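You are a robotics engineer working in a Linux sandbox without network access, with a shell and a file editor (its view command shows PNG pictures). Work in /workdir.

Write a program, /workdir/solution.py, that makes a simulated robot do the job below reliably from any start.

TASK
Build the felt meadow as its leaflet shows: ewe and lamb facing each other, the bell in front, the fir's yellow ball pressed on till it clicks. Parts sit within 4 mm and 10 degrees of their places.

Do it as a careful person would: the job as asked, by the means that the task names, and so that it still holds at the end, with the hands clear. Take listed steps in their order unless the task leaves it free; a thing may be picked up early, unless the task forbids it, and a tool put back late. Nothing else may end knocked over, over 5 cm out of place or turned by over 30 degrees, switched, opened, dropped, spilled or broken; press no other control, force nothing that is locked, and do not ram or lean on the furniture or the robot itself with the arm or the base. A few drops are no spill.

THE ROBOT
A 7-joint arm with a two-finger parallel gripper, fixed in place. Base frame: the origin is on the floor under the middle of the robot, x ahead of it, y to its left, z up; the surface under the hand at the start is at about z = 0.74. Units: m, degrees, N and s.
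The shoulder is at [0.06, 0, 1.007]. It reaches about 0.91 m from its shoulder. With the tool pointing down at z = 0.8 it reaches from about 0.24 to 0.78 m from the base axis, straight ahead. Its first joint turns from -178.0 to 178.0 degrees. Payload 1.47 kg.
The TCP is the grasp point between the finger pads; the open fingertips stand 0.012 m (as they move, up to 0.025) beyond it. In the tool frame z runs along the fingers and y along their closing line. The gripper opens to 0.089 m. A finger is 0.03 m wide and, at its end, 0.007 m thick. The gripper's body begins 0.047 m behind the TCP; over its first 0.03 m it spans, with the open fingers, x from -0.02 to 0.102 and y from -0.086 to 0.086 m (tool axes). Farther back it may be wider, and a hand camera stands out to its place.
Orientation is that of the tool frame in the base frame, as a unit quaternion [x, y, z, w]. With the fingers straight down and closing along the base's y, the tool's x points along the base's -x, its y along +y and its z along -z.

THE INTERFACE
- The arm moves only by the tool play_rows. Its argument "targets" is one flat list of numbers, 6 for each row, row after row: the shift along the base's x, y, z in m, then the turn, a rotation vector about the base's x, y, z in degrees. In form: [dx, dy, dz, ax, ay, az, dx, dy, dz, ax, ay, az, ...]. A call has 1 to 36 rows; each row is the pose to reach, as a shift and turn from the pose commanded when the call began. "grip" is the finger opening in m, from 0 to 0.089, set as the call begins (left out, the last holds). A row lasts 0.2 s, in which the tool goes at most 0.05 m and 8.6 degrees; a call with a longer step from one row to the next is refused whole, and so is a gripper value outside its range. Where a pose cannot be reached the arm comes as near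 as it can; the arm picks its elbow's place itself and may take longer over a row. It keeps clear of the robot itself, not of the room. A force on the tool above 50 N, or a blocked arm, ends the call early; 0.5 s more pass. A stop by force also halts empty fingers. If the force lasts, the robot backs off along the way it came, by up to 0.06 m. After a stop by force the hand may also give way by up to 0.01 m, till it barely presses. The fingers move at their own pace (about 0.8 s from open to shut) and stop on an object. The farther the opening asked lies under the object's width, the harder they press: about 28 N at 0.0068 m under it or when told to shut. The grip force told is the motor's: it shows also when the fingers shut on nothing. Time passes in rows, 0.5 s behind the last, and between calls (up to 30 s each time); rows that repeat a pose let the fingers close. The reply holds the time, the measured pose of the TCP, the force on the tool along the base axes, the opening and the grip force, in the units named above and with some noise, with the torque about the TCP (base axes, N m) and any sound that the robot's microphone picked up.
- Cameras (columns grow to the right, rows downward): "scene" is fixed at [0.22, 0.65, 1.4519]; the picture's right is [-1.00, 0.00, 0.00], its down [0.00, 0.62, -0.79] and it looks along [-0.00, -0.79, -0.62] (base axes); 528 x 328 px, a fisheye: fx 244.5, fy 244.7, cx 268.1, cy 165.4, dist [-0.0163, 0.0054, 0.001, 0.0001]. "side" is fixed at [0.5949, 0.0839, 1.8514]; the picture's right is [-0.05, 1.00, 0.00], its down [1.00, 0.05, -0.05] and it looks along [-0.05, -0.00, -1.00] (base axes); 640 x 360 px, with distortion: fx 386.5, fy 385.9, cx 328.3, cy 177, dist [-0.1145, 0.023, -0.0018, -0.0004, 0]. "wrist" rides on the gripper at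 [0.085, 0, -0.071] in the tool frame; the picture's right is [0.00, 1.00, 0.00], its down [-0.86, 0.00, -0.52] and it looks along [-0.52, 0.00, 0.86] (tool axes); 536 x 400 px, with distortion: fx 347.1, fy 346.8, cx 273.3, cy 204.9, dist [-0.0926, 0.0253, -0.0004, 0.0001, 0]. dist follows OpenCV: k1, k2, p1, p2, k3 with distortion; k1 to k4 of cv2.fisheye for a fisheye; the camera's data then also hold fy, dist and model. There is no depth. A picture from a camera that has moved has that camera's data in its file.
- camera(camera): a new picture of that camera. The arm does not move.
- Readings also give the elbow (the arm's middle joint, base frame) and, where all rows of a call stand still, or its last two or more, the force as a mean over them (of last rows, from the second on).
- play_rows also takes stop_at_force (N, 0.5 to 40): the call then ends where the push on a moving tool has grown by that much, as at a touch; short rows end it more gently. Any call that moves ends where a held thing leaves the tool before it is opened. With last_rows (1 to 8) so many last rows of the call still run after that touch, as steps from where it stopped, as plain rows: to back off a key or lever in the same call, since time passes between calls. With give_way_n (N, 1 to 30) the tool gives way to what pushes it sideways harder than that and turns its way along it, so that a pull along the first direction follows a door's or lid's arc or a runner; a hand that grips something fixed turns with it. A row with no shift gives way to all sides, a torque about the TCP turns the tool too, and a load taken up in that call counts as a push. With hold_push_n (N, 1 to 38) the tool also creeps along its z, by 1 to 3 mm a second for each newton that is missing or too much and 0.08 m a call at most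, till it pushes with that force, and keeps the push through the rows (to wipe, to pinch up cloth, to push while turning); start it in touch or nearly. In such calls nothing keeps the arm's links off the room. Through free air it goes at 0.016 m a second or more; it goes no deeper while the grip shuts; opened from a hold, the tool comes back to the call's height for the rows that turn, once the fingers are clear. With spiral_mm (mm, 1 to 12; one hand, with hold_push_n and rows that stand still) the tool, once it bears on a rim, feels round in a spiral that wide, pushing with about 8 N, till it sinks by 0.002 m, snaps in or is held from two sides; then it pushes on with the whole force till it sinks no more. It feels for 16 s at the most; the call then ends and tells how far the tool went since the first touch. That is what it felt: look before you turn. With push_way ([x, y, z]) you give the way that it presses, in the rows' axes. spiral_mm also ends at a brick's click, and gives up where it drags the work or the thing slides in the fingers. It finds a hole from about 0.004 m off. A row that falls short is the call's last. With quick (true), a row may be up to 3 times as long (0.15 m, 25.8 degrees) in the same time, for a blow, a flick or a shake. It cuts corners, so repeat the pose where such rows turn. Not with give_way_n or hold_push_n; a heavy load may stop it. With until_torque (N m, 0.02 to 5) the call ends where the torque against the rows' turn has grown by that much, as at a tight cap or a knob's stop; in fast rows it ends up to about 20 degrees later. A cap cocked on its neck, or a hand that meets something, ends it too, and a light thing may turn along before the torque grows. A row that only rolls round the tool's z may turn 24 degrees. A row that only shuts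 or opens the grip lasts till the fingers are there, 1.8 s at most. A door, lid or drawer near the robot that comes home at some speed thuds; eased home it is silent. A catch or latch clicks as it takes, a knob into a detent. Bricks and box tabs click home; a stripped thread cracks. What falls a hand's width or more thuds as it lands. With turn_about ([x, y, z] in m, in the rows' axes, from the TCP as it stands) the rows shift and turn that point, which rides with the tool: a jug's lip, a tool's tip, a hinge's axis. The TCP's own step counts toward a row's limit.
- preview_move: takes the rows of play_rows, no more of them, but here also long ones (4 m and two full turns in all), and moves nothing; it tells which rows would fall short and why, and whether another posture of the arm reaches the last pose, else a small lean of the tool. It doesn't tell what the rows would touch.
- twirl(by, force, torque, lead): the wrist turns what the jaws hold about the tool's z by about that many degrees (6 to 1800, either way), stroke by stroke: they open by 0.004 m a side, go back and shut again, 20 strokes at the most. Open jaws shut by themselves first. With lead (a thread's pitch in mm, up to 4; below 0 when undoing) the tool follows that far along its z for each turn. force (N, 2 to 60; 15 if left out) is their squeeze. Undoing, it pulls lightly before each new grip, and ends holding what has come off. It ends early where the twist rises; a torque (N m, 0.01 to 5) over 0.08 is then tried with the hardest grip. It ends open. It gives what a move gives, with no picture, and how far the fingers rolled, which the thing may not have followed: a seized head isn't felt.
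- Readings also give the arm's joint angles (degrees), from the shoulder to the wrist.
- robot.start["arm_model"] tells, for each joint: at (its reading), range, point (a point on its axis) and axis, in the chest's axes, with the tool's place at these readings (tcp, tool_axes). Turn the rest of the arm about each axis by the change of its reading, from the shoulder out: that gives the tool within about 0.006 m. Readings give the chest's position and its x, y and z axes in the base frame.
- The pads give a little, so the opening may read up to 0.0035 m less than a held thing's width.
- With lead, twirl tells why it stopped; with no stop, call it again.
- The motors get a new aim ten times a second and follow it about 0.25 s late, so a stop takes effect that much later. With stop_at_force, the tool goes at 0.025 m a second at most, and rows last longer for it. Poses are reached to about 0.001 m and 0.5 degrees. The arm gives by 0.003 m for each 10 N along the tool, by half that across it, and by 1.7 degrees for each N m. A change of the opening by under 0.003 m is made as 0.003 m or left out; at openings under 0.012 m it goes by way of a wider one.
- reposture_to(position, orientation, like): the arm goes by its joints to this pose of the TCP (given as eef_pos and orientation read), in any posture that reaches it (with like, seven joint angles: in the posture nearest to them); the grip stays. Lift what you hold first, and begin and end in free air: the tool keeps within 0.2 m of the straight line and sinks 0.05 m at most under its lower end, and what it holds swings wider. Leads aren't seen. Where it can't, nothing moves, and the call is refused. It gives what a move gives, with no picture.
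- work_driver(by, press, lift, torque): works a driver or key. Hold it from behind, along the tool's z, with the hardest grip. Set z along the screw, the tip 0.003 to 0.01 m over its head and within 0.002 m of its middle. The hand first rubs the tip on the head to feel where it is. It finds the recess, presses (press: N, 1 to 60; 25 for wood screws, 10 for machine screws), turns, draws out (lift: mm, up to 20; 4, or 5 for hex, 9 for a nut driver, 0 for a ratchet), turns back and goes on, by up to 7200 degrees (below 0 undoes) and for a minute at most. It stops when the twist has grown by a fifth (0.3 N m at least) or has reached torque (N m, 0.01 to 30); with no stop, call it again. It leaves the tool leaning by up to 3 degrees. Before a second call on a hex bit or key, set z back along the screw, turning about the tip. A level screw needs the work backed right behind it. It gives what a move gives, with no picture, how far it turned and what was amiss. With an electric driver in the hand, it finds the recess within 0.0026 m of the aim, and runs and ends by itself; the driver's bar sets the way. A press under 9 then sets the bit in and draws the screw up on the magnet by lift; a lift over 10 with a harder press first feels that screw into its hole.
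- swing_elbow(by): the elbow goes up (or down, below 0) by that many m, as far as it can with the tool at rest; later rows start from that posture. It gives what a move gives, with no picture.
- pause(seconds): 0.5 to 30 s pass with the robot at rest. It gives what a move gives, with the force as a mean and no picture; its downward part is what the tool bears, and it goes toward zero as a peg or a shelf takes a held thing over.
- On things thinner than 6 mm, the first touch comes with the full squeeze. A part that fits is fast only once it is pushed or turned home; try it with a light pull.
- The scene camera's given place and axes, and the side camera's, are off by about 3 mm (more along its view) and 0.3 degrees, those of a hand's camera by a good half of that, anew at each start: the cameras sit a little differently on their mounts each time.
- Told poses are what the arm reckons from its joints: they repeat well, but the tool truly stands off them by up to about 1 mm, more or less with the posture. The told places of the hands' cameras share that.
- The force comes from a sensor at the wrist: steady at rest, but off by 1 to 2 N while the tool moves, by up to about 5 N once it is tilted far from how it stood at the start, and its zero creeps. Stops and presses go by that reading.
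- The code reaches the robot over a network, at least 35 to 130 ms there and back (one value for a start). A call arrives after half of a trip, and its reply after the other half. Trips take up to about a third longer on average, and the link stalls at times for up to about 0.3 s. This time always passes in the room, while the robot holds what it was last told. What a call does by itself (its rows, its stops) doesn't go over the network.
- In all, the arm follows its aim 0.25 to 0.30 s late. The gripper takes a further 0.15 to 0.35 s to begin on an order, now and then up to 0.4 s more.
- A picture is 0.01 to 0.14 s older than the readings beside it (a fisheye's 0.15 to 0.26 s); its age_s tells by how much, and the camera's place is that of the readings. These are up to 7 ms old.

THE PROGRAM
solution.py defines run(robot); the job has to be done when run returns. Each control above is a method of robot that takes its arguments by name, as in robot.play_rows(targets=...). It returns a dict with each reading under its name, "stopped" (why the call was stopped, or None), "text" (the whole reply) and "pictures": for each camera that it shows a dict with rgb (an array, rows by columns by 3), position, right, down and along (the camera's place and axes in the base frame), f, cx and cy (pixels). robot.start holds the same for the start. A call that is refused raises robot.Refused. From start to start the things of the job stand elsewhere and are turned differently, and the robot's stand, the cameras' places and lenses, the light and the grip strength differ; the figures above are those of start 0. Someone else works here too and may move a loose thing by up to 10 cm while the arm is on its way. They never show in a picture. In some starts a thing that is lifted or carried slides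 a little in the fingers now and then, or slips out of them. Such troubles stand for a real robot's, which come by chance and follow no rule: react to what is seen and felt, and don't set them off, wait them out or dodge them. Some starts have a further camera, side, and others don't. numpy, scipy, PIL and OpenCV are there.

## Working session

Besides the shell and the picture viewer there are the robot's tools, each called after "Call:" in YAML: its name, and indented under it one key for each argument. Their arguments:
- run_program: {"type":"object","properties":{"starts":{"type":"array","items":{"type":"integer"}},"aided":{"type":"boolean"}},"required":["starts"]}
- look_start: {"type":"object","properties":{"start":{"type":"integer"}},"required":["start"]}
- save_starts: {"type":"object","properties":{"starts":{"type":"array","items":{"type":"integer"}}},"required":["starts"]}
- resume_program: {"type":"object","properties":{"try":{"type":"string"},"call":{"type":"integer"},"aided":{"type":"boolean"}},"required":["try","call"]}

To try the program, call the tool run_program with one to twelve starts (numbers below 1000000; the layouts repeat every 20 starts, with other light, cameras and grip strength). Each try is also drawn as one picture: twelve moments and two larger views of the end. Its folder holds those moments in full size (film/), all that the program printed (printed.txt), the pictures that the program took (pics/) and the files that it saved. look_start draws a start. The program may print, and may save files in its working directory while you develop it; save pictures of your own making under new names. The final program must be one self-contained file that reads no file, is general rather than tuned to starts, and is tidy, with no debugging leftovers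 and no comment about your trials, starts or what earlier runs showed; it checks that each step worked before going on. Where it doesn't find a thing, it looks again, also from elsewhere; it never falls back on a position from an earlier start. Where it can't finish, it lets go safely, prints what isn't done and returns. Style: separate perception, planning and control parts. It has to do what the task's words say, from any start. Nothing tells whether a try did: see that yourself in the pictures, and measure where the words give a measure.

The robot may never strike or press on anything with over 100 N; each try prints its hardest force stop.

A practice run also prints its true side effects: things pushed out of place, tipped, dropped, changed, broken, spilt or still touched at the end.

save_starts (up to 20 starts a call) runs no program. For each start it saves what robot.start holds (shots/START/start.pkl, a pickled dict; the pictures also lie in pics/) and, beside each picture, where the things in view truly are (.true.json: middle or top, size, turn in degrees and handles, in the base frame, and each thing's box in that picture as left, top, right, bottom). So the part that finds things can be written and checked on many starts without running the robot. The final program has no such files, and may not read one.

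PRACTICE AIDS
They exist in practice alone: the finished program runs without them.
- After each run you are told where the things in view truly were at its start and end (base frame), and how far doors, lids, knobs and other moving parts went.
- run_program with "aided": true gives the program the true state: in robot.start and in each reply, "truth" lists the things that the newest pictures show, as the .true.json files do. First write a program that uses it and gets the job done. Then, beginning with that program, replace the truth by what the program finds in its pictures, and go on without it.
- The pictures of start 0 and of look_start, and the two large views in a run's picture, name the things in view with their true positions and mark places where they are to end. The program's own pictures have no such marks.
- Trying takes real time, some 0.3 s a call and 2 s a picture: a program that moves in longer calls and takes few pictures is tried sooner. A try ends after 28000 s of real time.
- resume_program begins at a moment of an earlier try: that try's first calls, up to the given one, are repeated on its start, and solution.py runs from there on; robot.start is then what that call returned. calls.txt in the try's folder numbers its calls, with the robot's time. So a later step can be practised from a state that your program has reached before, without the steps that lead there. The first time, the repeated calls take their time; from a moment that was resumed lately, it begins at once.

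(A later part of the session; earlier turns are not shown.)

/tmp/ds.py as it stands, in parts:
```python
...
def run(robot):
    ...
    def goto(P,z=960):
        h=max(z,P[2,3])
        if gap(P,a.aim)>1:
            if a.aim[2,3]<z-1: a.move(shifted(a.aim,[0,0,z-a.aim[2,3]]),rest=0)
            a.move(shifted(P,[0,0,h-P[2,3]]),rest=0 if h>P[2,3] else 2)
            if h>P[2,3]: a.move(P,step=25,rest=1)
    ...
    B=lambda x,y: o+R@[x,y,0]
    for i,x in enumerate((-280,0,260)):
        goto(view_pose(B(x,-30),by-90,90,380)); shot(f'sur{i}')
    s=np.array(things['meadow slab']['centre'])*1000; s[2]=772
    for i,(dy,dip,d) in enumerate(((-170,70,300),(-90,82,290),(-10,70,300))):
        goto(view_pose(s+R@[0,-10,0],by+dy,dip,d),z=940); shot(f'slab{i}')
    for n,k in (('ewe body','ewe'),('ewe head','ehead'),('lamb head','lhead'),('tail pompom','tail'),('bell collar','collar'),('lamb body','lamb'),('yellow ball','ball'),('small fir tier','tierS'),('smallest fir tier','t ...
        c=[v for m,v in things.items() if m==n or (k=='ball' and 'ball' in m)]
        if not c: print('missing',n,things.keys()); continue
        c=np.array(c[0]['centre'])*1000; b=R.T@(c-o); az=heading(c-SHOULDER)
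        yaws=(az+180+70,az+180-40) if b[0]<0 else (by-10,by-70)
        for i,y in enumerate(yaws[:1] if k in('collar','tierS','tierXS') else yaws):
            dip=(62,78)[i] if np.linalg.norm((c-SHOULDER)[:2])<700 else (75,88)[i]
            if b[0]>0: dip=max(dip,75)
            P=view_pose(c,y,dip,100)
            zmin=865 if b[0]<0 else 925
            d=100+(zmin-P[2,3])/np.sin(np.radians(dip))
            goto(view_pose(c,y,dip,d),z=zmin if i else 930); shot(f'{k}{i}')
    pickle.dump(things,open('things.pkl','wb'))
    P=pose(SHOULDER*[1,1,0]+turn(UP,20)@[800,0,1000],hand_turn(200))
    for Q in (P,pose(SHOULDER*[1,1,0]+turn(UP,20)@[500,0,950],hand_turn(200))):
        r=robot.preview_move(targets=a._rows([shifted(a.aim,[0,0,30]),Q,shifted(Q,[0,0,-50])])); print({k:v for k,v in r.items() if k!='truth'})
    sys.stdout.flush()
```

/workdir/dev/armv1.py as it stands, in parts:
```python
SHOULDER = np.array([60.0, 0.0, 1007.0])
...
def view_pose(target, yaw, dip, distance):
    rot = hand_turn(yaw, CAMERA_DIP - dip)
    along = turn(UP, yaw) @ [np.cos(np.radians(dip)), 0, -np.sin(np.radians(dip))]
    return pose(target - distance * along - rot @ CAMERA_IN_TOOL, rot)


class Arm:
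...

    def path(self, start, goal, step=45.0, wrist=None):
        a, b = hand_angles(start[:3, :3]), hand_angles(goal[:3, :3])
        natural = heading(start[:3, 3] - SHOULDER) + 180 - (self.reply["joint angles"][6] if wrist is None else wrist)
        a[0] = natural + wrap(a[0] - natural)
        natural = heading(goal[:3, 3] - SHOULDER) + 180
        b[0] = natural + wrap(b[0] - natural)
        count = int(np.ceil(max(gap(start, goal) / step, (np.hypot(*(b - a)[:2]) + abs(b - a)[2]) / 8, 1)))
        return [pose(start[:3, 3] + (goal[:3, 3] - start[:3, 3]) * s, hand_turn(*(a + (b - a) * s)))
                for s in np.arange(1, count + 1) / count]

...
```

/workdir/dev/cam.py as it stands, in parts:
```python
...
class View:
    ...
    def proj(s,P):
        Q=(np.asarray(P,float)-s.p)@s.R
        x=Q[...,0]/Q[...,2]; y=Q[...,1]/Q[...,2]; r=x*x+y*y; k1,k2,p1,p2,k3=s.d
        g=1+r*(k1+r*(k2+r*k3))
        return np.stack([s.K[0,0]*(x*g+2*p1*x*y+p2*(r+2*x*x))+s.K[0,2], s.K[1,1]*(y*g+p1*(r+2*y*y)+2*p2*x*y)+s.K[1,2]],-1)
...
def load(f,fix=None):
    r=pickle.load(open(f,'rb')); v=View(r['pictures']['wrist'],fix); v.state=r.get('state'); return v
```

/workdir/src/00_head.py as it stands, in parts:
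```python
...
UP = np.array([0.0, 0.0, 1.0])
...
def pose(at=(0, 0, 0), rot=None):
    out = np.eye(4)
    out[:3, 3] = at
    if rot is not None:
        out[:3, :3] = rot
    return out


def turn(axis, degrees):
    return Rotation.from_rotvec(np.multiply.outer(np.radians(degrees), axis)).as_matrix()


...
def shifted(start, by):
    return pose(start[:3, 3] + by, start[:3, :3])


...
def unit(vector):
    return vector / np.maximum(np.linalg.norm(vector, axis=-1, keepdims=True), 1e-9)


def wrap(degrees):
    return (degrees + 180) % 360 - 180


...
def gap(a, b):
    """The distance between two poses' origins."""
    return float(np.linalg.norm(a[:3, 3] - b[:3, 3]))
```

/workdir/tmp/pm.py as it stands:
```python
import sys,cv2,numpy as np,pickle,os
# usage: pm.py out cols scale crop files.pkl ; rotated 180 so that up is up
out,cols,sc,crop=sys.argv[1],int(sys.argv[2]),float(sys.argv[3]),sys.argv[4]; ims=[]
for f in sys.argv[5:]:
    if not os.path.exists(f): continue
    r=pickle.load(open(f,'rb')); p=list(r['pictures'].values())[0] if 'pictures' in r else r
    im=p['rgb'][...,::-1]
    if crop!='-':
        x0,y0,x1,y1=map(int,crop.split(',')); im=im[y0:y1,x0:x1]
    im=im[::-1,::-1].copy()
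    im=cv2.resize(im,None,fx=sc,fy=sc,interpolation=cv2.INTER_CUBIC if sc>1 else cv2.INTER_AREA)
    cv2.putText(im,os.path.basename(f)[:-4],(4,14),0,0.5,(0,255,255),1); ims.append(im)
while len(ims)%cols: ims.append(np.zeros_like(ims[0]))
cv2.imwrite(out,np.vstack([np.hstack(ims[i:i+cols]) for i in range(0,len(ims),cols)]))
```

```bash
cd /workdir; cat runs/015_start2/log.txt | cut -c1-900; tail -n 12 runs/015_start13/log.txt | cut -c1-600; d=runs/015_start2; python3 tmp/pm.py tmp/a.png 5 0.72 - $d/{high,sur0,sur1,sur2,slab0,slab1,slab2,ewe0,ewe1,ehead0,ehead1,lhead0,lhead1,tail0,tail1,collar0,lamb0,lamb1,ball0,ball1}.pkl
```

```text
high t 6.2 err [-0.1  0.6  0.1] j [46.3, -25.5, -17.9, 113.3, -12.2, 60.2, 9.0] j7pred 0
sur0 t 9.6 err [-0.1  0.1 -0.6] j [59.4, 7.5, 12.7, 109.5, -25.5, 37.3, 43.5] j7pred 23
sur1 t 12.2 err [ 0.  -0.1 -0.2] j [43.1, -3.4, -2.3, 123.9, 4.4, 28.3, -7.6] j7pred -4
sur2 t 14.5 err [-0.2 -0.3 -0.2] j [31.3, 13.2, -20.1, 101.9, 31.5, 42.4, -51.4] j7pred -28
slab0 t 17.9 err [-0.3  0.2 -0.4] j [63.7, 32.3, -29.7, 78.3, 4.9, 69.8, 71.7] j7pred 74
slab1 t 21.3 err [ 0.4 -0.   0.3] j [53.4, 12.5, -13.0, 111.2, 7.9, 33.6, -9.6] j7pred -4
slab2 t 24.7 err [-0.  -0.  -0.3] j [40.8, 29.7, -0.4, 77.3, 12.2, 72.3, -88.4] j7pred -81
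ewe0 t 27.9 err [-0.  -0.4 -0.3] j [51.8, 54.6, 3.8, 54.0, 13.6, 67.9, -80.5] j7pred -71
ewe1 t 32.1 err [-0.5  0.4 -0.3] j [99.5, 46.4, -43.2, 90.2, 12.9, 33.6, 42.5] j7pred 42
ehead0 t 38.7 err [  8.8 -11.1  -0.1] j [62.3, 60.3, 8.9, 45.4, 8.6, 67.1, -67.3] j7pred -60
ehead1 t 42.7 err [  8.4 -10.2  -0.2] j [106.1, 51.3, -40.2, 79.2, 7.7, 40.0, 57.6] j7pred 53
lhead0 t 48.8 err [  9.4 -10.8  -1. ] j [76.5, 21.6, -13.4, 108.2, 10.5, 46.6, -66.7] j7pred -59
lhead1 t 52.8 err [  8.9 -10.7  -0.1] j [113.3, 21.0, -46.1, 121.0, -3.3, 32.1, 59.7] j7pred 51
tail0 t 58.9 err [  9.  -10.8  -0.3] j [88.0, 18.3, -30.8, 115.5, 17.1, 45.3, -71.5] j7pred -59
tail1 t 62.9 err [  8.4 -10.6  -0.1] j [128.8, 24.1, -66.5, 127.7, 10.1, 30.8, 50.4] j7pred 51
collar0 t 69.2 err [  8.4 -11.4  -0.4] j [82.6, 38.5, -28.9, 85.6, 24.7, 57.3, -73.6] j7pred -59
lamb0 t 76.6 err [  8.5 -11.   -0.2] j [24.7, 41.5, -39.6, 72.8, 39.7, 85.5, -130.6] j7pred -108
lamb1 t 79.4 err [  8.3 -11.4   0. ] j [41.4, 30.1, -51.0, 99.0, 48.7, 59.3, -82.2] j7pred -49
missing yellow ball dict_keys(['meadow slab', 'black leg', 'ewe body', 'ewe head', 'bell collar', 'tail pompom', 'brown leg', 'lamb body', 'lamb head', 'fir trunk', 'largest fir tier', 'large fir tier', 'small fir tier', 'smallest fir tier'])
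tierS0 t 83.4 err [-76.3 -85.5  -0.4] j [12.7, 65.0, -30.8, 28.6, 46.4, 89.4, -87.8] j7pred -75
tierXS0 t 87.2 err [-76.1 -85.2  -0.3] j [47.1, 23.5, -39.4, 101.1, 38.1, 61.5, -94.5] j7pred -67
{'stopped': None, 'text': 'would fall short: row 2, 3 (row 2: the arm is stretched; short by 0.012 m and 8.0 degrees; no clear posture reaches the last pose from here; it does with the tool turned by [7.0, -13.0, 3.0] degrees about the base axes)', 'would fall short': 'row 2, 3 (row 2: the arm is stretched; short by 0.012 m and 8.0 degrees; no clear posture reaches the last pose from here; it does with the tool turned by [7.0, -13.0, 3.0] degrees about the base axes)', 'pictures': {}}
{'stopped': None, 'text': 'every row is in reach', 'every row is in reach': '', 'pictures': {}}
lhead0 t 46.3 err [ 0.1 -0.4 -0.3] j [101.3, 17.2, -39.0, 117.7, 18.3, 49.2, -82.3] j7pred -68
lhead1 t 50.1 err [-0.4 -0.2  0.1] j [142.3, 17.2, -73.4, 134.8, 5.1, 26.6, 43.2] j7pred 41
tail0 t 55.7 err [-0.7 -0.2 -0.9] j [169.8, -24.4, -108.8, 123.9, -26.5, 49.8, -49.9] j7pred -68
tail1 t 59.5 err [-0.  -0.   0.3] j [141.2, 1.2, -80.2, 139.5, -26.1, 29.0, 66.0] j7pred 41
collar0 t 66.1 err [-0.5 -0.4 -0.7] j [75.6, 38.4, -30.2, 85.3, 24.2, 61.6, -83.4] j7pred -69
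lamb0 t 71.1 err [-0.   0.  -0.2] j [23.7, 39.9, -38.8, 74.5, 35.0, 86.4, -142.1] j7pred -122
lamb1 t 73.7 err [-0.3 -0.1  0. ] j [37.1, 28.6, -49.0, 98.7, 45.1, 63.4, -93.8] j7pred -62
missing yellow ball dict_keys(['meadow slab', 'black leg', 'ewe body', 'ewe head', 'bell collar', 'tail pompom', 'brown leg', 'lamb body', 'lamb head', 'fir trunk', 'largest fir tier', 'large fir tier'])
missing small fir tier dict_keys(['meadow slab', 'black leg', 'ewe body', 'ewe head', 'bell collar', 'tail pompom', 'brown leg', 'lamb body', 'lamb head', 'fir trunk', 'largest fir tier', 'large fir tier'])
missing smallest fir tier dict_keys(['meadow slab', 'black leg', 'ewe body', 'ewe head', 'bell collar', 'tail pompom', 'brown leg', 'lamb body', 'lamb head', 'fir trunk', 'largest fir tier', 'large fir tier'])
{'stopped': None, 'text': 'would fall short: row 2, 3 (row 2: the arm is stretched; short by 0.113 m and 18.0 degrees; no clear posture reaches the last pose from here)', 'would fall short': 'row 2, 3 (row 2: the arm is stretched; short by 0.113 m and 18.0 degrees; no clear posture reaches the last pose from here)', 'pictures': {}}
{'stopped': None, 'text': 'every row is in reach', 'every row is in reach': '', 'pictures': {}}
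```

View /workdir/tmp/a.png

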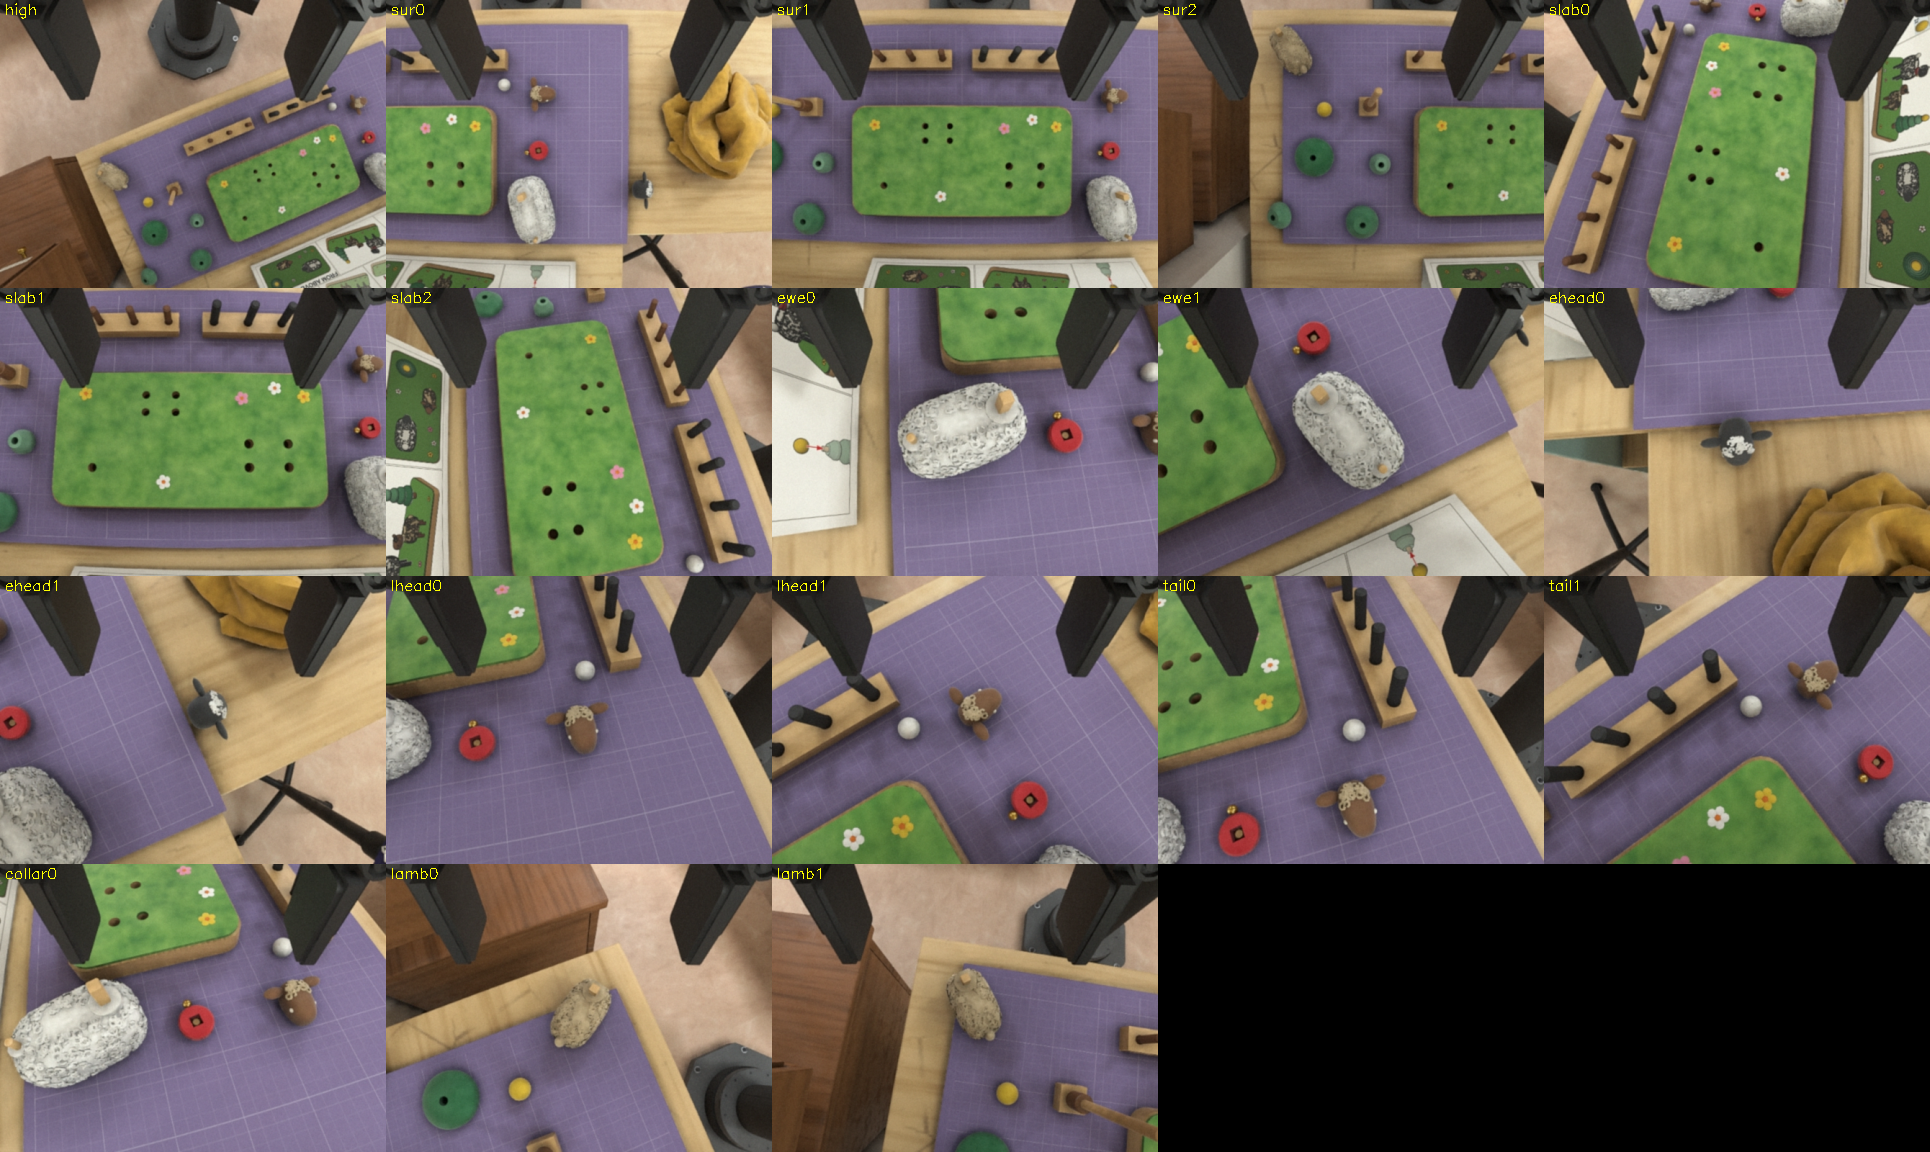

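```bash
cd /workdir; python3 - <<'E'
import pickle
r=pickle.load(open('runs/015_start2/ehead0.pkl','rb')); print(r['state']['text'][-500:])
s=open('dev/armv1.py').read()
s=s.replace("""                return

    def path""","""                return
            if gap(self.aim,self.pose)>6 and len(part)>1 and part[-1] is part[-2]:
                print('SHORT', self.reply['text']); self.aim = self.pose
                return

    def path""")
s+='''
def stretch(P):
    z=P[:3,2]; f=P[:3,3]-247*z; o=f-SHOULDER; o=unit(o-z*(o@z)); return np.linalg.norm(f-76*o-SHOULDER)
'''
open('dev/armv1.py','w').write(s)
s=open('dev/ds.py').read()
s=s.replace("""        if not c: print('missing',n,things.keys()); continue
""","""        if not c and k=='ball': c=[dict(centre=B(305,-70)/1000+[0,0,0.008])]
        if not c and k=='tierS': c=[dict(centre=B(320,90)/1000+[0,0,0.008])]
        if not c: continue
""")
s=s.replace("""            P=view_pose(c,y,dip,100)
            zmin=865 if b[0]<0 else 925
            d=100+(zmin-P[2,3])/np.sin(np.radians(dip))
""","""            for k2 in range(12):
                P=view_pose(c,y,dip,100)
                zmin=865 if b[0]<0 else 925
                d=100+(zmin-P[2,3])/np.sin(np.radians(dip))
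                P=view_pose(c,y,dip,d)
                if stretch(shifted(P,[0,0,max(0,935-P[2,3])]))<635: break
                dip=min(dip+4,100); y+=np.clip(wrap(az+180-y),-8,8)
            else: continue
""")
s=s.replace("rest=0 if h>P[2,3] else 2","rest=1 if h>P[2,3] else 2")
s=s[:s.index("    P=pose(SHOULDER*[1,1,0]+turn(UP,20)@[800")]+"    sys.stdout.flush()\n"
open('dev/ds.py','w').write(s)
E
cat src/00_head.py dev/armv1.py dev/ds.py > solution.py; python3 -c "import solution"
```

```text
time: 38.7
eef_pos: [0.307, 0.6983, 0.8649]
orientation: [0.412, 0.898, 0.064, -0.137]
force: [0.0, 0.3, -0.5]
wrist_torque: [-0.04, 0.01, 0.0]
grip_width: 0.0889
gripper_force: 0.1
joint angles: [62.3, 60.3, 8.9, 45.4, 8.6, 67.1, -67.3]
elbow: [0.1829, 0.2521, 1.107]
joints allow a turn about the tool's z of: [250.0, -120.0]
chest position: [0.0001, -0.0, 1.0069]
chest axes: [[1.0, 0.0, 0.0], [0.0, 1.0, 0.0], [0.0, 0.0, 1.0]]
```

Call:
run_program:
  starts: [0,3,4,6,8,11,12,16,19]
  aided: true

```text
start 0: the program ran to its end; ended at 94 s after 62 calls; force stops 0; side effects: none; picture: runs/016_start0/film.png
truly, at the start (base frame, m): meadow slab middle [0.566, 0.17, 0.761], turned -45.0 degrees; black leg middle [0.346, 0.178, 0.779], turned -45.0 degrees; black leg middle [0.377, 0.147, 0.779], turned -45.0 degrees; black leg middle [0.408, 0.115, 0.779], turned -45.0 degrees; black leg middle [0.439, 0.084, 0.779], turned -45.0 degrees; ewe body middle [0.4, 0.443, 0.785], turned 157.0 degrees; ewe head middle [0.307, 0.394, 0.763], turned -164.0 degrees; bell collar middle [0.4, 0.316, 0.76], turned -35.0 degrees; tail pompom middle [0.37, 0.231, 0.757], turned -113.0 degrees; brown leg middle [0.48, 0.043, 0.774], turned -45.0 degrees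; brown leg middle [0.511, 0.012, 0.774], turned -45.0 degrees; brown leg middle [0.542, -0.019, 0.774], turned -45.0 degrees; brown leg middle [0.573, -0.05, 0.774], turned -45.0 degrees; lamb body middle [0.712, -0.208, 0.773], turned -79.0 degrees; lamb head middle [0.221, 0.346, 0.759], turned 1.0 degrees; fir trunk middle [0.672, -0.049, 0.816], turned -45.0 degrees
truly, at the end (base frame, m): meadow slab middle [0.566, 0.17, 0.761], turned -45.0 degrees; ewe body middle [0.4, 0.443, 0.785], turned 157.0 degrees; ewe head middle [0.307, 0.394, 0.763], turned -164.0 degrees; bell collar middle [0.4, 0.316, 0.76], turned -35.0 degrees; tail pompom middle [0.37, 0.231, 0.757], turned -113.0 degrees; brown leg middle [0.511, 0.012, 0.774], turned -45.0 degrees; brown leg middle [0.542, -0.019, 0.774], turned -45.0 degrees; brown leg middle [0.573, -0.05, 0.774], turned -45.0 degrees; lamb body middle [0.712, -0.208, 0.773], turned -79.0 degrees; lamb head middle [0.221, 0.346, 0.759], turned 1.0 degrees; fir trunk middle [0.672, -0.049, 0.816], turned -45.0 degrees; largest fir tier middle [0.781, -0.053, 0.759], turned -45.0 degrees; large fir tier middle [0.781, 0.067, 0.759], turned -45.0 degrees; small fir tier middle [0.88, -0.007, 0.759], turned 80.0 degrees; smallest fir tier middle [0.722, 0.028, 0.759], turned -3.0 degrees; felt top ball middle [0.733, -0.092, 0.758], turned 70.0 degrees
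truly, parts that move: red beads drawer slides from 0 (shut) to 129 (open) mm: 0 at the start, 0 to 0 on the way, 0 at the end; red thread drawer slides from 0 (shut) to 129 (open) mm: 0 at the start, 0 to 0 on the way, 0 at the end; red buttons drawer slides from 0 (shut) to 129 (open) mm: 0 at the start, 0 to 0 on the way, 0 at the end

start 3: the program ran to its end; ended at 91 s after 62 calls; force stops 0; side effects: none; picture: runs/016_start3/film.png
truly, at the start (base frame, m): meadow slab middle [0.456, 0.318, 0.761], turned 140.0 degrees; black leg middle [0.204, 0.319, 0.779], turned -45.0 degrees; black leg middle [0.235, 0.288, 0.779], turned -45.0 degrees; black leg middle [0.266, 0.257, 0.779], turned -45.0 degrees; black leg middle [0.298, 0.226, 0.779], turned -45.0 degrees; ewe body middle [0.257, 0.604, 0.785], turned 141.0 degrees; ewe head middle [0.12, 0.538, 0.759], turned -104.0 degrees; bell collar middle [0.258, 0.457, 0.76], turned -35.0 degrees; tail pompom middle [0.208, 0.45, 0.757], turned 158.0 degrees; brown leg middle [0.339, 0.185, 0.774], turned -45.0 degrees; brown leg middle [0.37, 0.154, 0.774], turned -45.0 degrees; brown leg middle [0.401, 0.122, 0.774], turned -45.0 degrees; brown leg middle [0.432, 0.091, 0.774], turned -45.0 degrees; lamb body middle [0.53, -0.041, 0.775], turned 160.0 degrees; lamb head middle [0.081, 0.45, 0.761], turned -42.0 degrees; fir trunk middle [0.53, 0.092, 0.816], turned -45.0 degrees
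truly, at the end (base frame, m): meadow slab middle [0.456, 0.318, 0.761], turned 140.0 degrees; black leg middle [0.204, 0.319, 0.779], turned -45.0 degrees; black leg middle [0.235, 0.288, 0.779], turned -45.0 degrees; black leg middle [0.266, 0.257, 0.779], turned -45.0 degrees; black leg middle [0.298, 0.226, 0.779], turned -45.0 degrees; ewe body middle [0.257, 0.604, 0.785], turned 141.0 degrees; ewe head middle [0.12, 0.538, 0.759], turned -104.0 degrees; bell collar middle [0.258, 0.457, 0.76], turned -35.0 degrees; tail pompom middle [0.208, 0.45, 0.757], turned 158.0 degrees; brown leg middle [0.339, 0.185, 0.774], turned -45.0 degrees; brown leg middle [0.37, 0.154, 0.774], turned -45.0 degrees; brown leg middle [0.401, 0.122, 0.774], turned -45.0 degrees; brown leg middle [0.432, 0.091, 0.774], turned -45.0 degrees; lamb body middle [0.53, -0.041, 0.775], turned 160.0 degrees; lamb head middle [0.081, 0.45, 0.761], turned -42.0 degrees; fir trunk middle [0.53, 0.092, 0.816], turned -45.0 degrees

start 4: the program ran to its end; ended at 87 s after 58 calls; force stops 0; side effects: none; picture: runs/016_start4/film.png
truly, at the start (base frame, m): meadow slab middle [0.46, 0.276, 0.761], turned -45.0 degrees; black leg middle [0.24, 0.284, 0.779], turned -45.0 degrees; black leg middle [0.271, 0.253, 0.779], turned -45.0 degrees; black leg middle [0.302, 0.221, 0.779], turned -45.0 degrees; black leg middle [0.333, 0.19, 0.779], turned -45.0 degrees; ewe body middle [0.284, 0.569, 0.785], turned -19.0 degrees; ewe head middle [0.176, 0.529, 0.756], turned 41.0 degrees; bell collar middle [0.294, 0.422, 0.76], turned -35.0 degrees; tail pompom middle [0.29, 0.364, 0.757], turned -8.0 degrees; brown leg middle [0.374, 0.149, 0.774], turned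 -45.0 degrees; brown leg middle [0.405, 0.118, 0.774], turned -45.0 degrees; brown leg middle [0.436, 0.087, 0.774], turned -45.0 degrees; brown leg middle [0.467, 0.056, 0.774], turned -45.0 degrees; lamb body middle [0.571, -0.115, 0.775], turned 66.0 degrees; lamb head middle [0.207, 0.339, 0.761], turned -60.0 degrees; fir trunk middle [0.566, 0.057, 0.816], turned -45.0 degrees
truly, at the end (base frame, m): meadow slab middle [0.46, 0.276, 0.761], turned -45.0 degrees; black leg middle [0.24, 0.284, 0.779], turned -45.0 degrees; black leg middle [0.271, 0.253, 0.779], turned -45.0 degrees; black leg middle [0.302, 0.221, 0.779], turned -45.0 degrees; black leg middle [0.333, 0.19, 0.779], turned -45.0 degrees; ewe body middle [0.284, 0.569, 0.785], turned -19.0 degrees; ewe head middle [0.176, 0.529, 0.756], turned 41.0 degrees; bell collar middle [0.294, 0.422, 0.76], turned -35.0 degrees; tail pompom middle [0.29, 0.364, 0.757], turned -8.0 degrees; brown leg middle [0.436, 0.087, 0.774], turned -45.0 degrees; brown leg middle [0.467, 0.056, 0.774], turned -45.0 degrees; lamb body middle [0.571, -0.115, 0.775], turned 66.0 degrees; lamb head middle [0.207, 0.339, 0.761], turned -60.0 degrees; fir trunk middle [0.566, 0.057, 0.816], turned -45.0 degrees; largest fir tier middle [0.675, 0.053, 0.759], turned -45.0 degrees; large fir tier middle [0.675, 0.174, 0.759], turned -45.0 degrees

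start 6: the program ran to its end; ended at 90 s after 58 calls; force stops 0; side effects: none; picture: runs/016_start6/film.png
truly, at the start (base frame, m): meadow slab middle [0.495, 0.311, 0.761], turned -45.0 degrees; black leg middle [0.275, 0.319, 0.779], turned -45.0 degrees; black leg middle [0.306, 0.288, 0.779], turned -45.0 degrees; black leg middle [0.337, 0.257, 0.779], turned -45.0 degrees; black leg middle [0.368, 0.226, 0.779], turned -45.0 degrees; ewe body middle [0.35, 0.555, 0.785], turned -37.0 degrees; ewe head middle [0.179, 0.475, 0.763], turned -14.0 degrees; bell collar middle [0.329, 0.457, 0.76], turned -35.0 degrees; tail pompom middle [0.297, 0.413, 0.757], turned 4.0 degrees; brown leg middle [0.409, 0.185, 0.774], turned -45.0 degrees; brown leg middle [0.44, 0.154, 0.774], turned -45.0 degrees; brown leg middle [0.472, 0.123, 0.774], turned -45.0 degrees; brown leg middle [0.503, 0.091, 0.774], turned -45.0 degrees; lamb body middle [0.594, -0.044, 0.775], turned 156.0 degrees; lamb head middle [0.272, 0.621, 0.757], turned -72.0 degrees; fir trunk middle [0.601, 0.092, 0.816], turned -45.0 degrees
truly, at the end (base frame, m): meadow slab middle [0.495, 0.311, 0.761], turned -45.0 degrees; black leg middle [0.275, 0.319, 0.779], turned -45.0 degrees; black leg middle [0.306, 0.288, 0.779], turned -45.0 degrees; black leg middle [0.337, 0.257, 0.779], turned -45.0 degrees; black leg middle [0.368, 0.226, 0.779], turned -45.0 degrees; ewe body middle [0.35, 0.555, 0.785], turned -37.0 degrees; ewe head middle [0.179, 0.475, 0.763], turned -14.0 degrees; bell collar middle [0.329, 0.457, 0.76], turned -35.0 degrees; tail pompom middle [0.297, 0.413, 0.757], turned 4.0 degrees; brown leg middle [0.503, 0.091, 0.774], turned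 -45.0 degrees; lamb body middle [0.594, -0.044, 0.775], turned 156.0 degrees; lamb head middle [0.272, 0.621, 0.757], turned -72.0 degrees; fir trunk middle [0.601, 0.092, 0.816], turned -45.0 degrees; largest fir tier middle [0.711, 0.089, 0.759], turned -45.0 degrees; large fir tier middle [0.703, 0.228, 0.759], turned 21.0 degrees; small fir tier middle [0.819, 0.113, 0.756], turned 115.0 degrees

start 8: the program ran to its end; ended at 94 s after 62 calls; force stops 0; side effects: none; picture: runs/016_start8/film.png
truly, at the start (base frame, m): meadow slab middle [0.459, 0.347, 0.761], turned -45.0 degrees; black leg middle [0.24, 0.354, 0.779], turned -45.0 degrees; black leg middle [0.271, 0.323, 0.779], turned -45.0 degrees; black leg middle [0.302, 0.292, 0.779], turned -45.0 degrees; black leg middle [0.333, 0.261, 0.779], turned -45.0 degrees; ewe body middle [0.267, 0.648, 0.785], turned 171.0 degrees; ewe head middle [0.358, 0.558, 0.763], turned 10.0 degrees; bell collar middle [0.294, 0.492, 0.76], turned -35.0 degrees; tail pompom middle [0.093, 0.543, 0.748], turned 38.0 degrees; brown leg middle [0.374, 0.22, 0.774], turned -45.0 degrees; brown leg middle [0.405, 0.189, 0.774], turned -45.0 degrees; brown leg middle [0.436, 0.158, 0.774], turned -45.0 degrees; brown leg middle [0.467, 0.127, 0.774], turned -45.0 degrees; lamb body middle [0.513, 0.015, 0.775], turned -89.0 degrees; lamb head middle [0.184, 0.434, 0.761], turned -119.0 degrees; fir trunk middle [0.566, 0.127, 0.816], turned -45.0 degrees
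truly, at the end (base frame, m): meadow slab middle [0.459, 0.347, 0.761], turned -45.0 degrees; black leg middle [0.24, 0.354, 0.779], turned -45.0 degrees; black leg middle [0.271, 0.323, 0.779], turned -45.0 degrees; black leg middle [0.302, 0.292, 0.779], turned -45.0 degrees; black leg middle [0.333, 0.261, 0.779], turned -45.0 degrees; ewe body middle [0.267, 0.648, 0.785], turned 171.0 degrees; ewe head middle [0.358, 0.558, 0.763], turned 10.0 degrees; bell collar middle [0.294, 0.492, 0.76], turned -35.0 degrees; tail pompom middle [0.093, 0.543, 0.748], turned 38.0 degrees; brown leg middle [0.405, 0.189, 0.774], turned -45.0 degrees; brown leg middle [0.436, 0.158, 0.774], turned -45.0 degrees; brown leg middle [0.467, 0.127, 0.774], turned -45.0 degrees; lamb body middle [0.513, 0.015, 0.775], turned -89.0 degrees; lamb head middle [0.184, 0.434, 0.761], turned -119.0 degrees; fir trunk middle [0.566, 0.127, 0.816], turned -45.0 degrees; largest fir tier middle [0.675, 0.124, 0.759], turned -45.0 degrees

start 11: the program ran to its end; ended at 87 s after 58 calls; force stops 0; side effects: none; picture: runs/016_start11/film.png
truly, at the start (base frame, m): meadow slab middle [0.566, 0.382, 0.761], turned -45.0 degrees; black leg middle [0.346, 0.39, 0.779], turned -45.0 degrees; black leg middle [0.377, 0.359, 0.779], turned -45.0 degrees; black leg middle [0.408, 0.328, 0.779], turned -45.0 degrees; black leg middle [0.439, 0.296, 0.779], turned -45.0 degrees; ewe body middle [0.42, 0.626, 0.785], turned -37.0 degrees; ewe head middle [0.234, 0.55, 0.763], turned -40.0 degrees; bell collar middle [0.4, 0.528, 0.76], turned -35.0 degrees; tail pompom middle [0.346, 0.586, 0.757], turned 24.0 degrees; brown leg middle [0.48, 0.255, 0.774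], turned -45.0 degrees; brown leg middle [0.511, 0.224, 0.774], turned -45.0 degrees; brown leg middle [0.542, 0.193, 0.774], turned -45.0 degrees; brown leg middle [0.573, 0.162, 0.774], turned -45.0 degrees; lamb body middle [0.644, 0.048, 0.775], turned -2.0 degrees; lamb head middle [0.331, 0.498, 0.761], turned -22.0 degrees; fir trunk middle [0.672, 0.163, 0.816], turned -45.0 degrees
truly, at the end (base frame, m): meadow slab middle [0.566, 0.382, 0.761], turned -45.0 degrees; black leg middle [0.346, 0.39, 0.779], turned -45.0 degrees; black leg middle [0.377, 0.359, 0.779], turned -45.0 degrees; black leg middle [0.408, 0.328, 0.779], turned -45.0 degrees; black leg middle [0.439, 0.296, 0.779], turned -45.0 degrees; ewe body middle [0.42, 0.626, 0.785], turned -37.0 degrees; ewe head middle [0.234, 0.55, 0.763], turned -40.0 degrees; bell collar middle [0.4, 0.528, 0.76], turned -35.0 degrees; tail pompom middle [0.346, 0.586, 0.757], turned 24.0 degrees; brown leg middle [0.48, 0.255, 0.774], turned -45.0 degrees; brown leg middle [0.511, 0.224, 0.774], turned -45.0 degrees; brown leg middle [0.542, 0.193, 0.774], turned -45.0 degrees; brown leg middle [0.573, 0.162, 0.774], turned -45.0 degrees; lamb body middle [0.644, 0.048, 0.775], turned -2.0 degrees; lamb head middle [0.331, 0.498, 0.761], turned -22.0 degrees; fir trunk middle [0.672, 0.163, 0.816], turned -45.0 degrees

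start 12: the program ran to its end; ended at 83 s after 58 calls; force stops 0; side effects: none; picture: runs/016_start12/film.png
truly, at the start (base frame, m): meadow slab middle [0.621, 0.3, 0.761], turned 138.0 degrees; black leg middle [0.381, 0.284, 0.779], turned -45.0 degrees; black leg middle [0.412, 0.252, 0.779], turned -45.0 degrees; black leg middle [0.443, 0.221, 0.779], turned -45.0 degrees; black leg middle [0.474, 0.19, 0.779], turned -45.0 degrees; ewe body middle [0.41, 0.557, 0.785], turned -53.0 degrees; ewe head middle [0.381, 0.457, 0.763], turned 125.0 degrees; bell collar middle [0.435, 0.422, 0.76], turned -35.0 degrees; tail pompom middle [0.485, 0.43, 0.757], turned -49.0 degrees; brown leg middle [0.515, 0.149, 0.774], turned -45.0 degrees; brown leg middle [0.547, 0.118, 0.774], turned -45.0 degrees; brown leg middle [0.578, 0.087, 0.774], turned -45.0 degrees; brown leg middle [0.609, 0.056, 0.774], turned -45.0 degrees; lamb body middle [0.792, -0.083, 0.77], turned 11.0 degrees; lamb head middle [0.264, 0.425, 0.761], turned 122.0 degrees; fir trunk middle [0.707, 0.057, 0.816], turned -45.0 degrees
truly, at the end (base frame, m): meadow slab middle [0.621, 0.3, 0.761], turned 138.0 degrees; black leg middle [0.381, 0.284, 0.779], turned -45.0 degrees; black leg middle [0.412, 0.252, 0.779], turned -45.0 degrees; black leg middle [0.443, 0.221, 0.779], turned -45.0 degrees; black leg middle [0.474, 0.19, 0.779], turned -45.0 degrees; ewe body middle [0.41, 0.557, 0.785], turned -53.0 degrees; ewe head middle [0.381, 0.457, 0.763], turned 125.0 degrees; bell collar middle [0.435, 0.422, 0.76], turned -35.0 degrees; tail pompom middle [0.485, 0.43, 0.757], turned -49.0 degrees; brown leg middle [0.515, 0.149, 0.774], turned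 -45.0 degrees; brown leg middle [0.547, 0.118, 0.774], turned -45.0 degrees; brown leg middle [0.578, 0.087, 0.774], turned -45.0 degrees; brown leg middle [0.609, 0.056, 0.774], turned -45.0 degrees; lamb body middle [0.792, -0.083, 0.77], turned 11.0 degrees; lamb head middle [0.264, 0.425, 0.761], turned 122.0 degrees; fir trunk middle [0.707, 0.057, 0.816], turned -45.0 degrees

start 16: the program ran to its end; ended at 92 s after 62 calls; force stops 0; side effects: none; picture: runs/016_start16/film.png
truly, at the start (base frame, m): meadow slab middle [0.53, 0.347, 0.761], turned -45.0 degrees; black leg middle [0.31, 0.354, 0.779], turned -45.0 degrees; black leg middle [0.341, 0.323, 0.779], turned -45.0 degrees; black leg middle [0.373, 0.292, 0.779], turned -45.0 degrees; black leg middle [0.404, 0.261, 0.779], turned -45.0 degrees; ewe body middle [0.36, 0.634, 0.785], turned 103.0 degrees; ewe head middle [0.309, 0.544, 0.763], turned -57.0 degrees; bell collar middle [0.364, 0.492, 0.76], turned -35.0 degrees; tail pompom middle [0.22, 0.467, 0.757], turned -170.0 degrees; brown leg middle [0.538, 0.127, 0.774], turned -45.0 degrees; lamb body middle [0.65, -0.056, 0.773], turned 10.0 degrees; lamb head middle [0.278, 0.437, 0.761], turned -136.0 degrees; fir trunk middle [0.636, 0.128, 0.816], turned -45.0 degrees; largest fir tier middle [0.746, 0.124, 0.759], turned -45.0 degrees; large fir tier middle [0.512, 0.061, 0.758], turned -165.0 degrees; small fir tier middle [0.844, 0.172, 0.759], turned -91.0 degrees
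truly, at the end (base frame, m): meadow slab middle [0.53, 0.347, 0.761], turned -45.0 degrees; black leg middle [0.31, 0.354, 0.779], turned -45.0 degrees; black leg middle [0.341, 0.323, 0.779], turned -45.0 degrees; black leg middle [0.373, 0.292, 0.779], turned -45.0 degrees; black leg middle [0.404, 0.261, 0.779], turned -45.0 degrees; ewe body middle [0.36, 0.634, 0.785], turned 103.0 degrees; ewe head middle [0.309, 0.544, 0.763], turned -57.0 degrees; bell collar middle [0.364, 0.492, 0.76], turned -35.0 degrees; tail pompom middle [0.22, 0.467, 0.757], turned -170.0 degrees; brown leg middle [0.445, 0.22, 0.774], turned -45.0 degrees; brown leg middle [0.476, 0.189, 0.774], turned -45.0 degrees; brown leg middle [0.507, 0.158, 0.774], turned -45.0 degrees; brown leg middle [0.538, 0.127, 0.774], turned -45.0 degrees; lamb body middle [0.65, -0.056, 0.773], turned 10.0 degrees; lamb head middle [0.278, 0.437, 0.761], turned -136.0 degrees; fir trunk middle [0.636, 0.128, 0.816], turned -45.0 degrees

start 19: the program ran to its end; ended at 91 s after 62 calls; force stops 0; side effects: none; picture: runs/016_start19/film.png
truly, at the start (base frame, m): meadow slab middle [0.53, 0.205, 0.761], turned -45.0 degrees; black leg middle [0.31, 0.213, 0.779], turned -45.0 degrees; black leg middle [0.341, 0.182, 0.779], turned -45.0 degrees; black leg middle [0.373, 0.151, 0.779], turned -45.0 degrees; black leg middle [0.404, 0.12, 0.779], turned -45.0 degrees; ewe body middle [0.418, 0.406, 0.785], turned 118.0 degrees; ewe head middle [0.183, 0.318, 0.763], turned 63.0 degrees; bell collar middle [0.364, 0.351, 0.76], turned -35.0 degrees; tail pompom middle [0.237, 0.276, 0.757], turned -20.0 degrees; brown leg middle [0.507, 0.016, 0.774], turned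 -45.0 degrees; brown leg middle [0.538, -0.015, 0.774], turned -45.0 degrees; lamb body middle [0.653, -0.136, 0.775], turned -120.0 degrees; lamb head middle [0.262, 0.468, 0.757], turned 174.0 degrees; fir trunk middle [0.636, -0.014, 0.816], turned -45.0 degrees; largest fir tier middle [0.746, -0.017, 0.759], turned -45.0 degrees; large fir tier middle [0.795, 0.07, 0.759], turned -28.0 degrees
truly, at the end (base frame, m): meadow slab middle [0.53, 0.205, 0.761], turned -45.0 degrees; black leg middle [0.31, 0.213, 0.779], turned -45.0 degrees; black leg middle [0.341, 0.182, 0.779], turned -45.0 degrees; black leg middle [0.373, 0.151, 0.779], turned -45.0 degrees; black leg middle [0.404, 0.12, 0.779], turned -45.0 degrees; ewe body middle [0.418, 0.406, 0.785], turned 118.0 degrees; ewe head middle [0.183, 0.318, 0.763], turned 63.0 degrees; bell collar middle [0.364, 0.351, 0.76], turned -35.0 degrees; tail pompom middle [0.237, 0.276, 0.757], turned -20.0 degrees; brown leg middle [0.476, 0.048, 0.774], turned -45.0 degrees; brown leg middle [0.507, 0.016, 0.774], turned -45.0 degrees; brown leg middle [0.538, -0.015, 0.774], turned -45.0 degrees; lamb body middle [0.653, -0.136, 0.775], turned -120.0 degrees; lamb head middle [0.262, 0.468, 0.757], turned 174.0 degrees; fir trunk middle [0.636, -0.014, 0.816], turned -45.0 degrees; largest fir tier middle [0.746, -0.017, 0.759], turned -45.0 degrees
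```

```bash
cd /workdir; grep -h -c . runs/016_start*/log.txt | tr '\n' ' '; grep -l "SHORT\|STOP" runs/016_start*/log.txt; mkdir -p data; for i in 0 3 4 6 8 11 12 16 19; do ln -sfn ../runs/016_start$i data/$i; done; ln -sfn ../runs/015_start2 data/2; ln -sfn ../runs/015_start13 data/13
python3 - <<'E'
import sys; sys.path.insert(0,'dev')
from cam import *
L=[(3,'ehead','ewe head'),(4,'ehead','ewe head'),(13,'ehead','ewe head'),(11,'ehead','ewe head'),(0,'lhead','lamb head'),(6,'lhead','lamb head'),(19,'lhead','lamb head'),(3,'lhead','lamb head'),(8,'tail','tail pompom'),(11,'tail','tail pompom'),(0,'lamb','lamb body'),(12,'lamb','lamb body'),(16,'lamb','lamb body'),(11,'ewe','ewe body'),(2,'ehead','ewe head')]
ims=[]
for i,k,n in L:
    t=pickle.load(open(f'data/{i}/things.pkl','rb'))[n]
    for j in (0,1):
        try: v=load(f'data/{i}/{k}{j}.pkl')
        except: ims.append(np.zeros((300,300,3),np.uint8)); continue
        u=v.proj(np.array(t['centre'])); s={'tail':5,'ewe':1.4,'lamb':2}.get(k,2.4)
        im=cv2.warpAffine(v.rgb,np.array([[-s,0,150+u[0]*s],[0,-s,150+u[1]*s]]),(300,300),flags=cv2.INTER_CUBIC); cv2.putText(im,f"{i} {k} {t['tilt']}",(3,14),0,0.5,(255,255,0)); ims.append(im)
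cv2.imwrite('tmp/a.png',np.vstack([np.hstack(ims[r*6:r*6+6]) for r in range(5)])[...,::-1])
E
```

```text
22 21 21 22 22 22 21 21 54 runs/016_start8/log.txt
```

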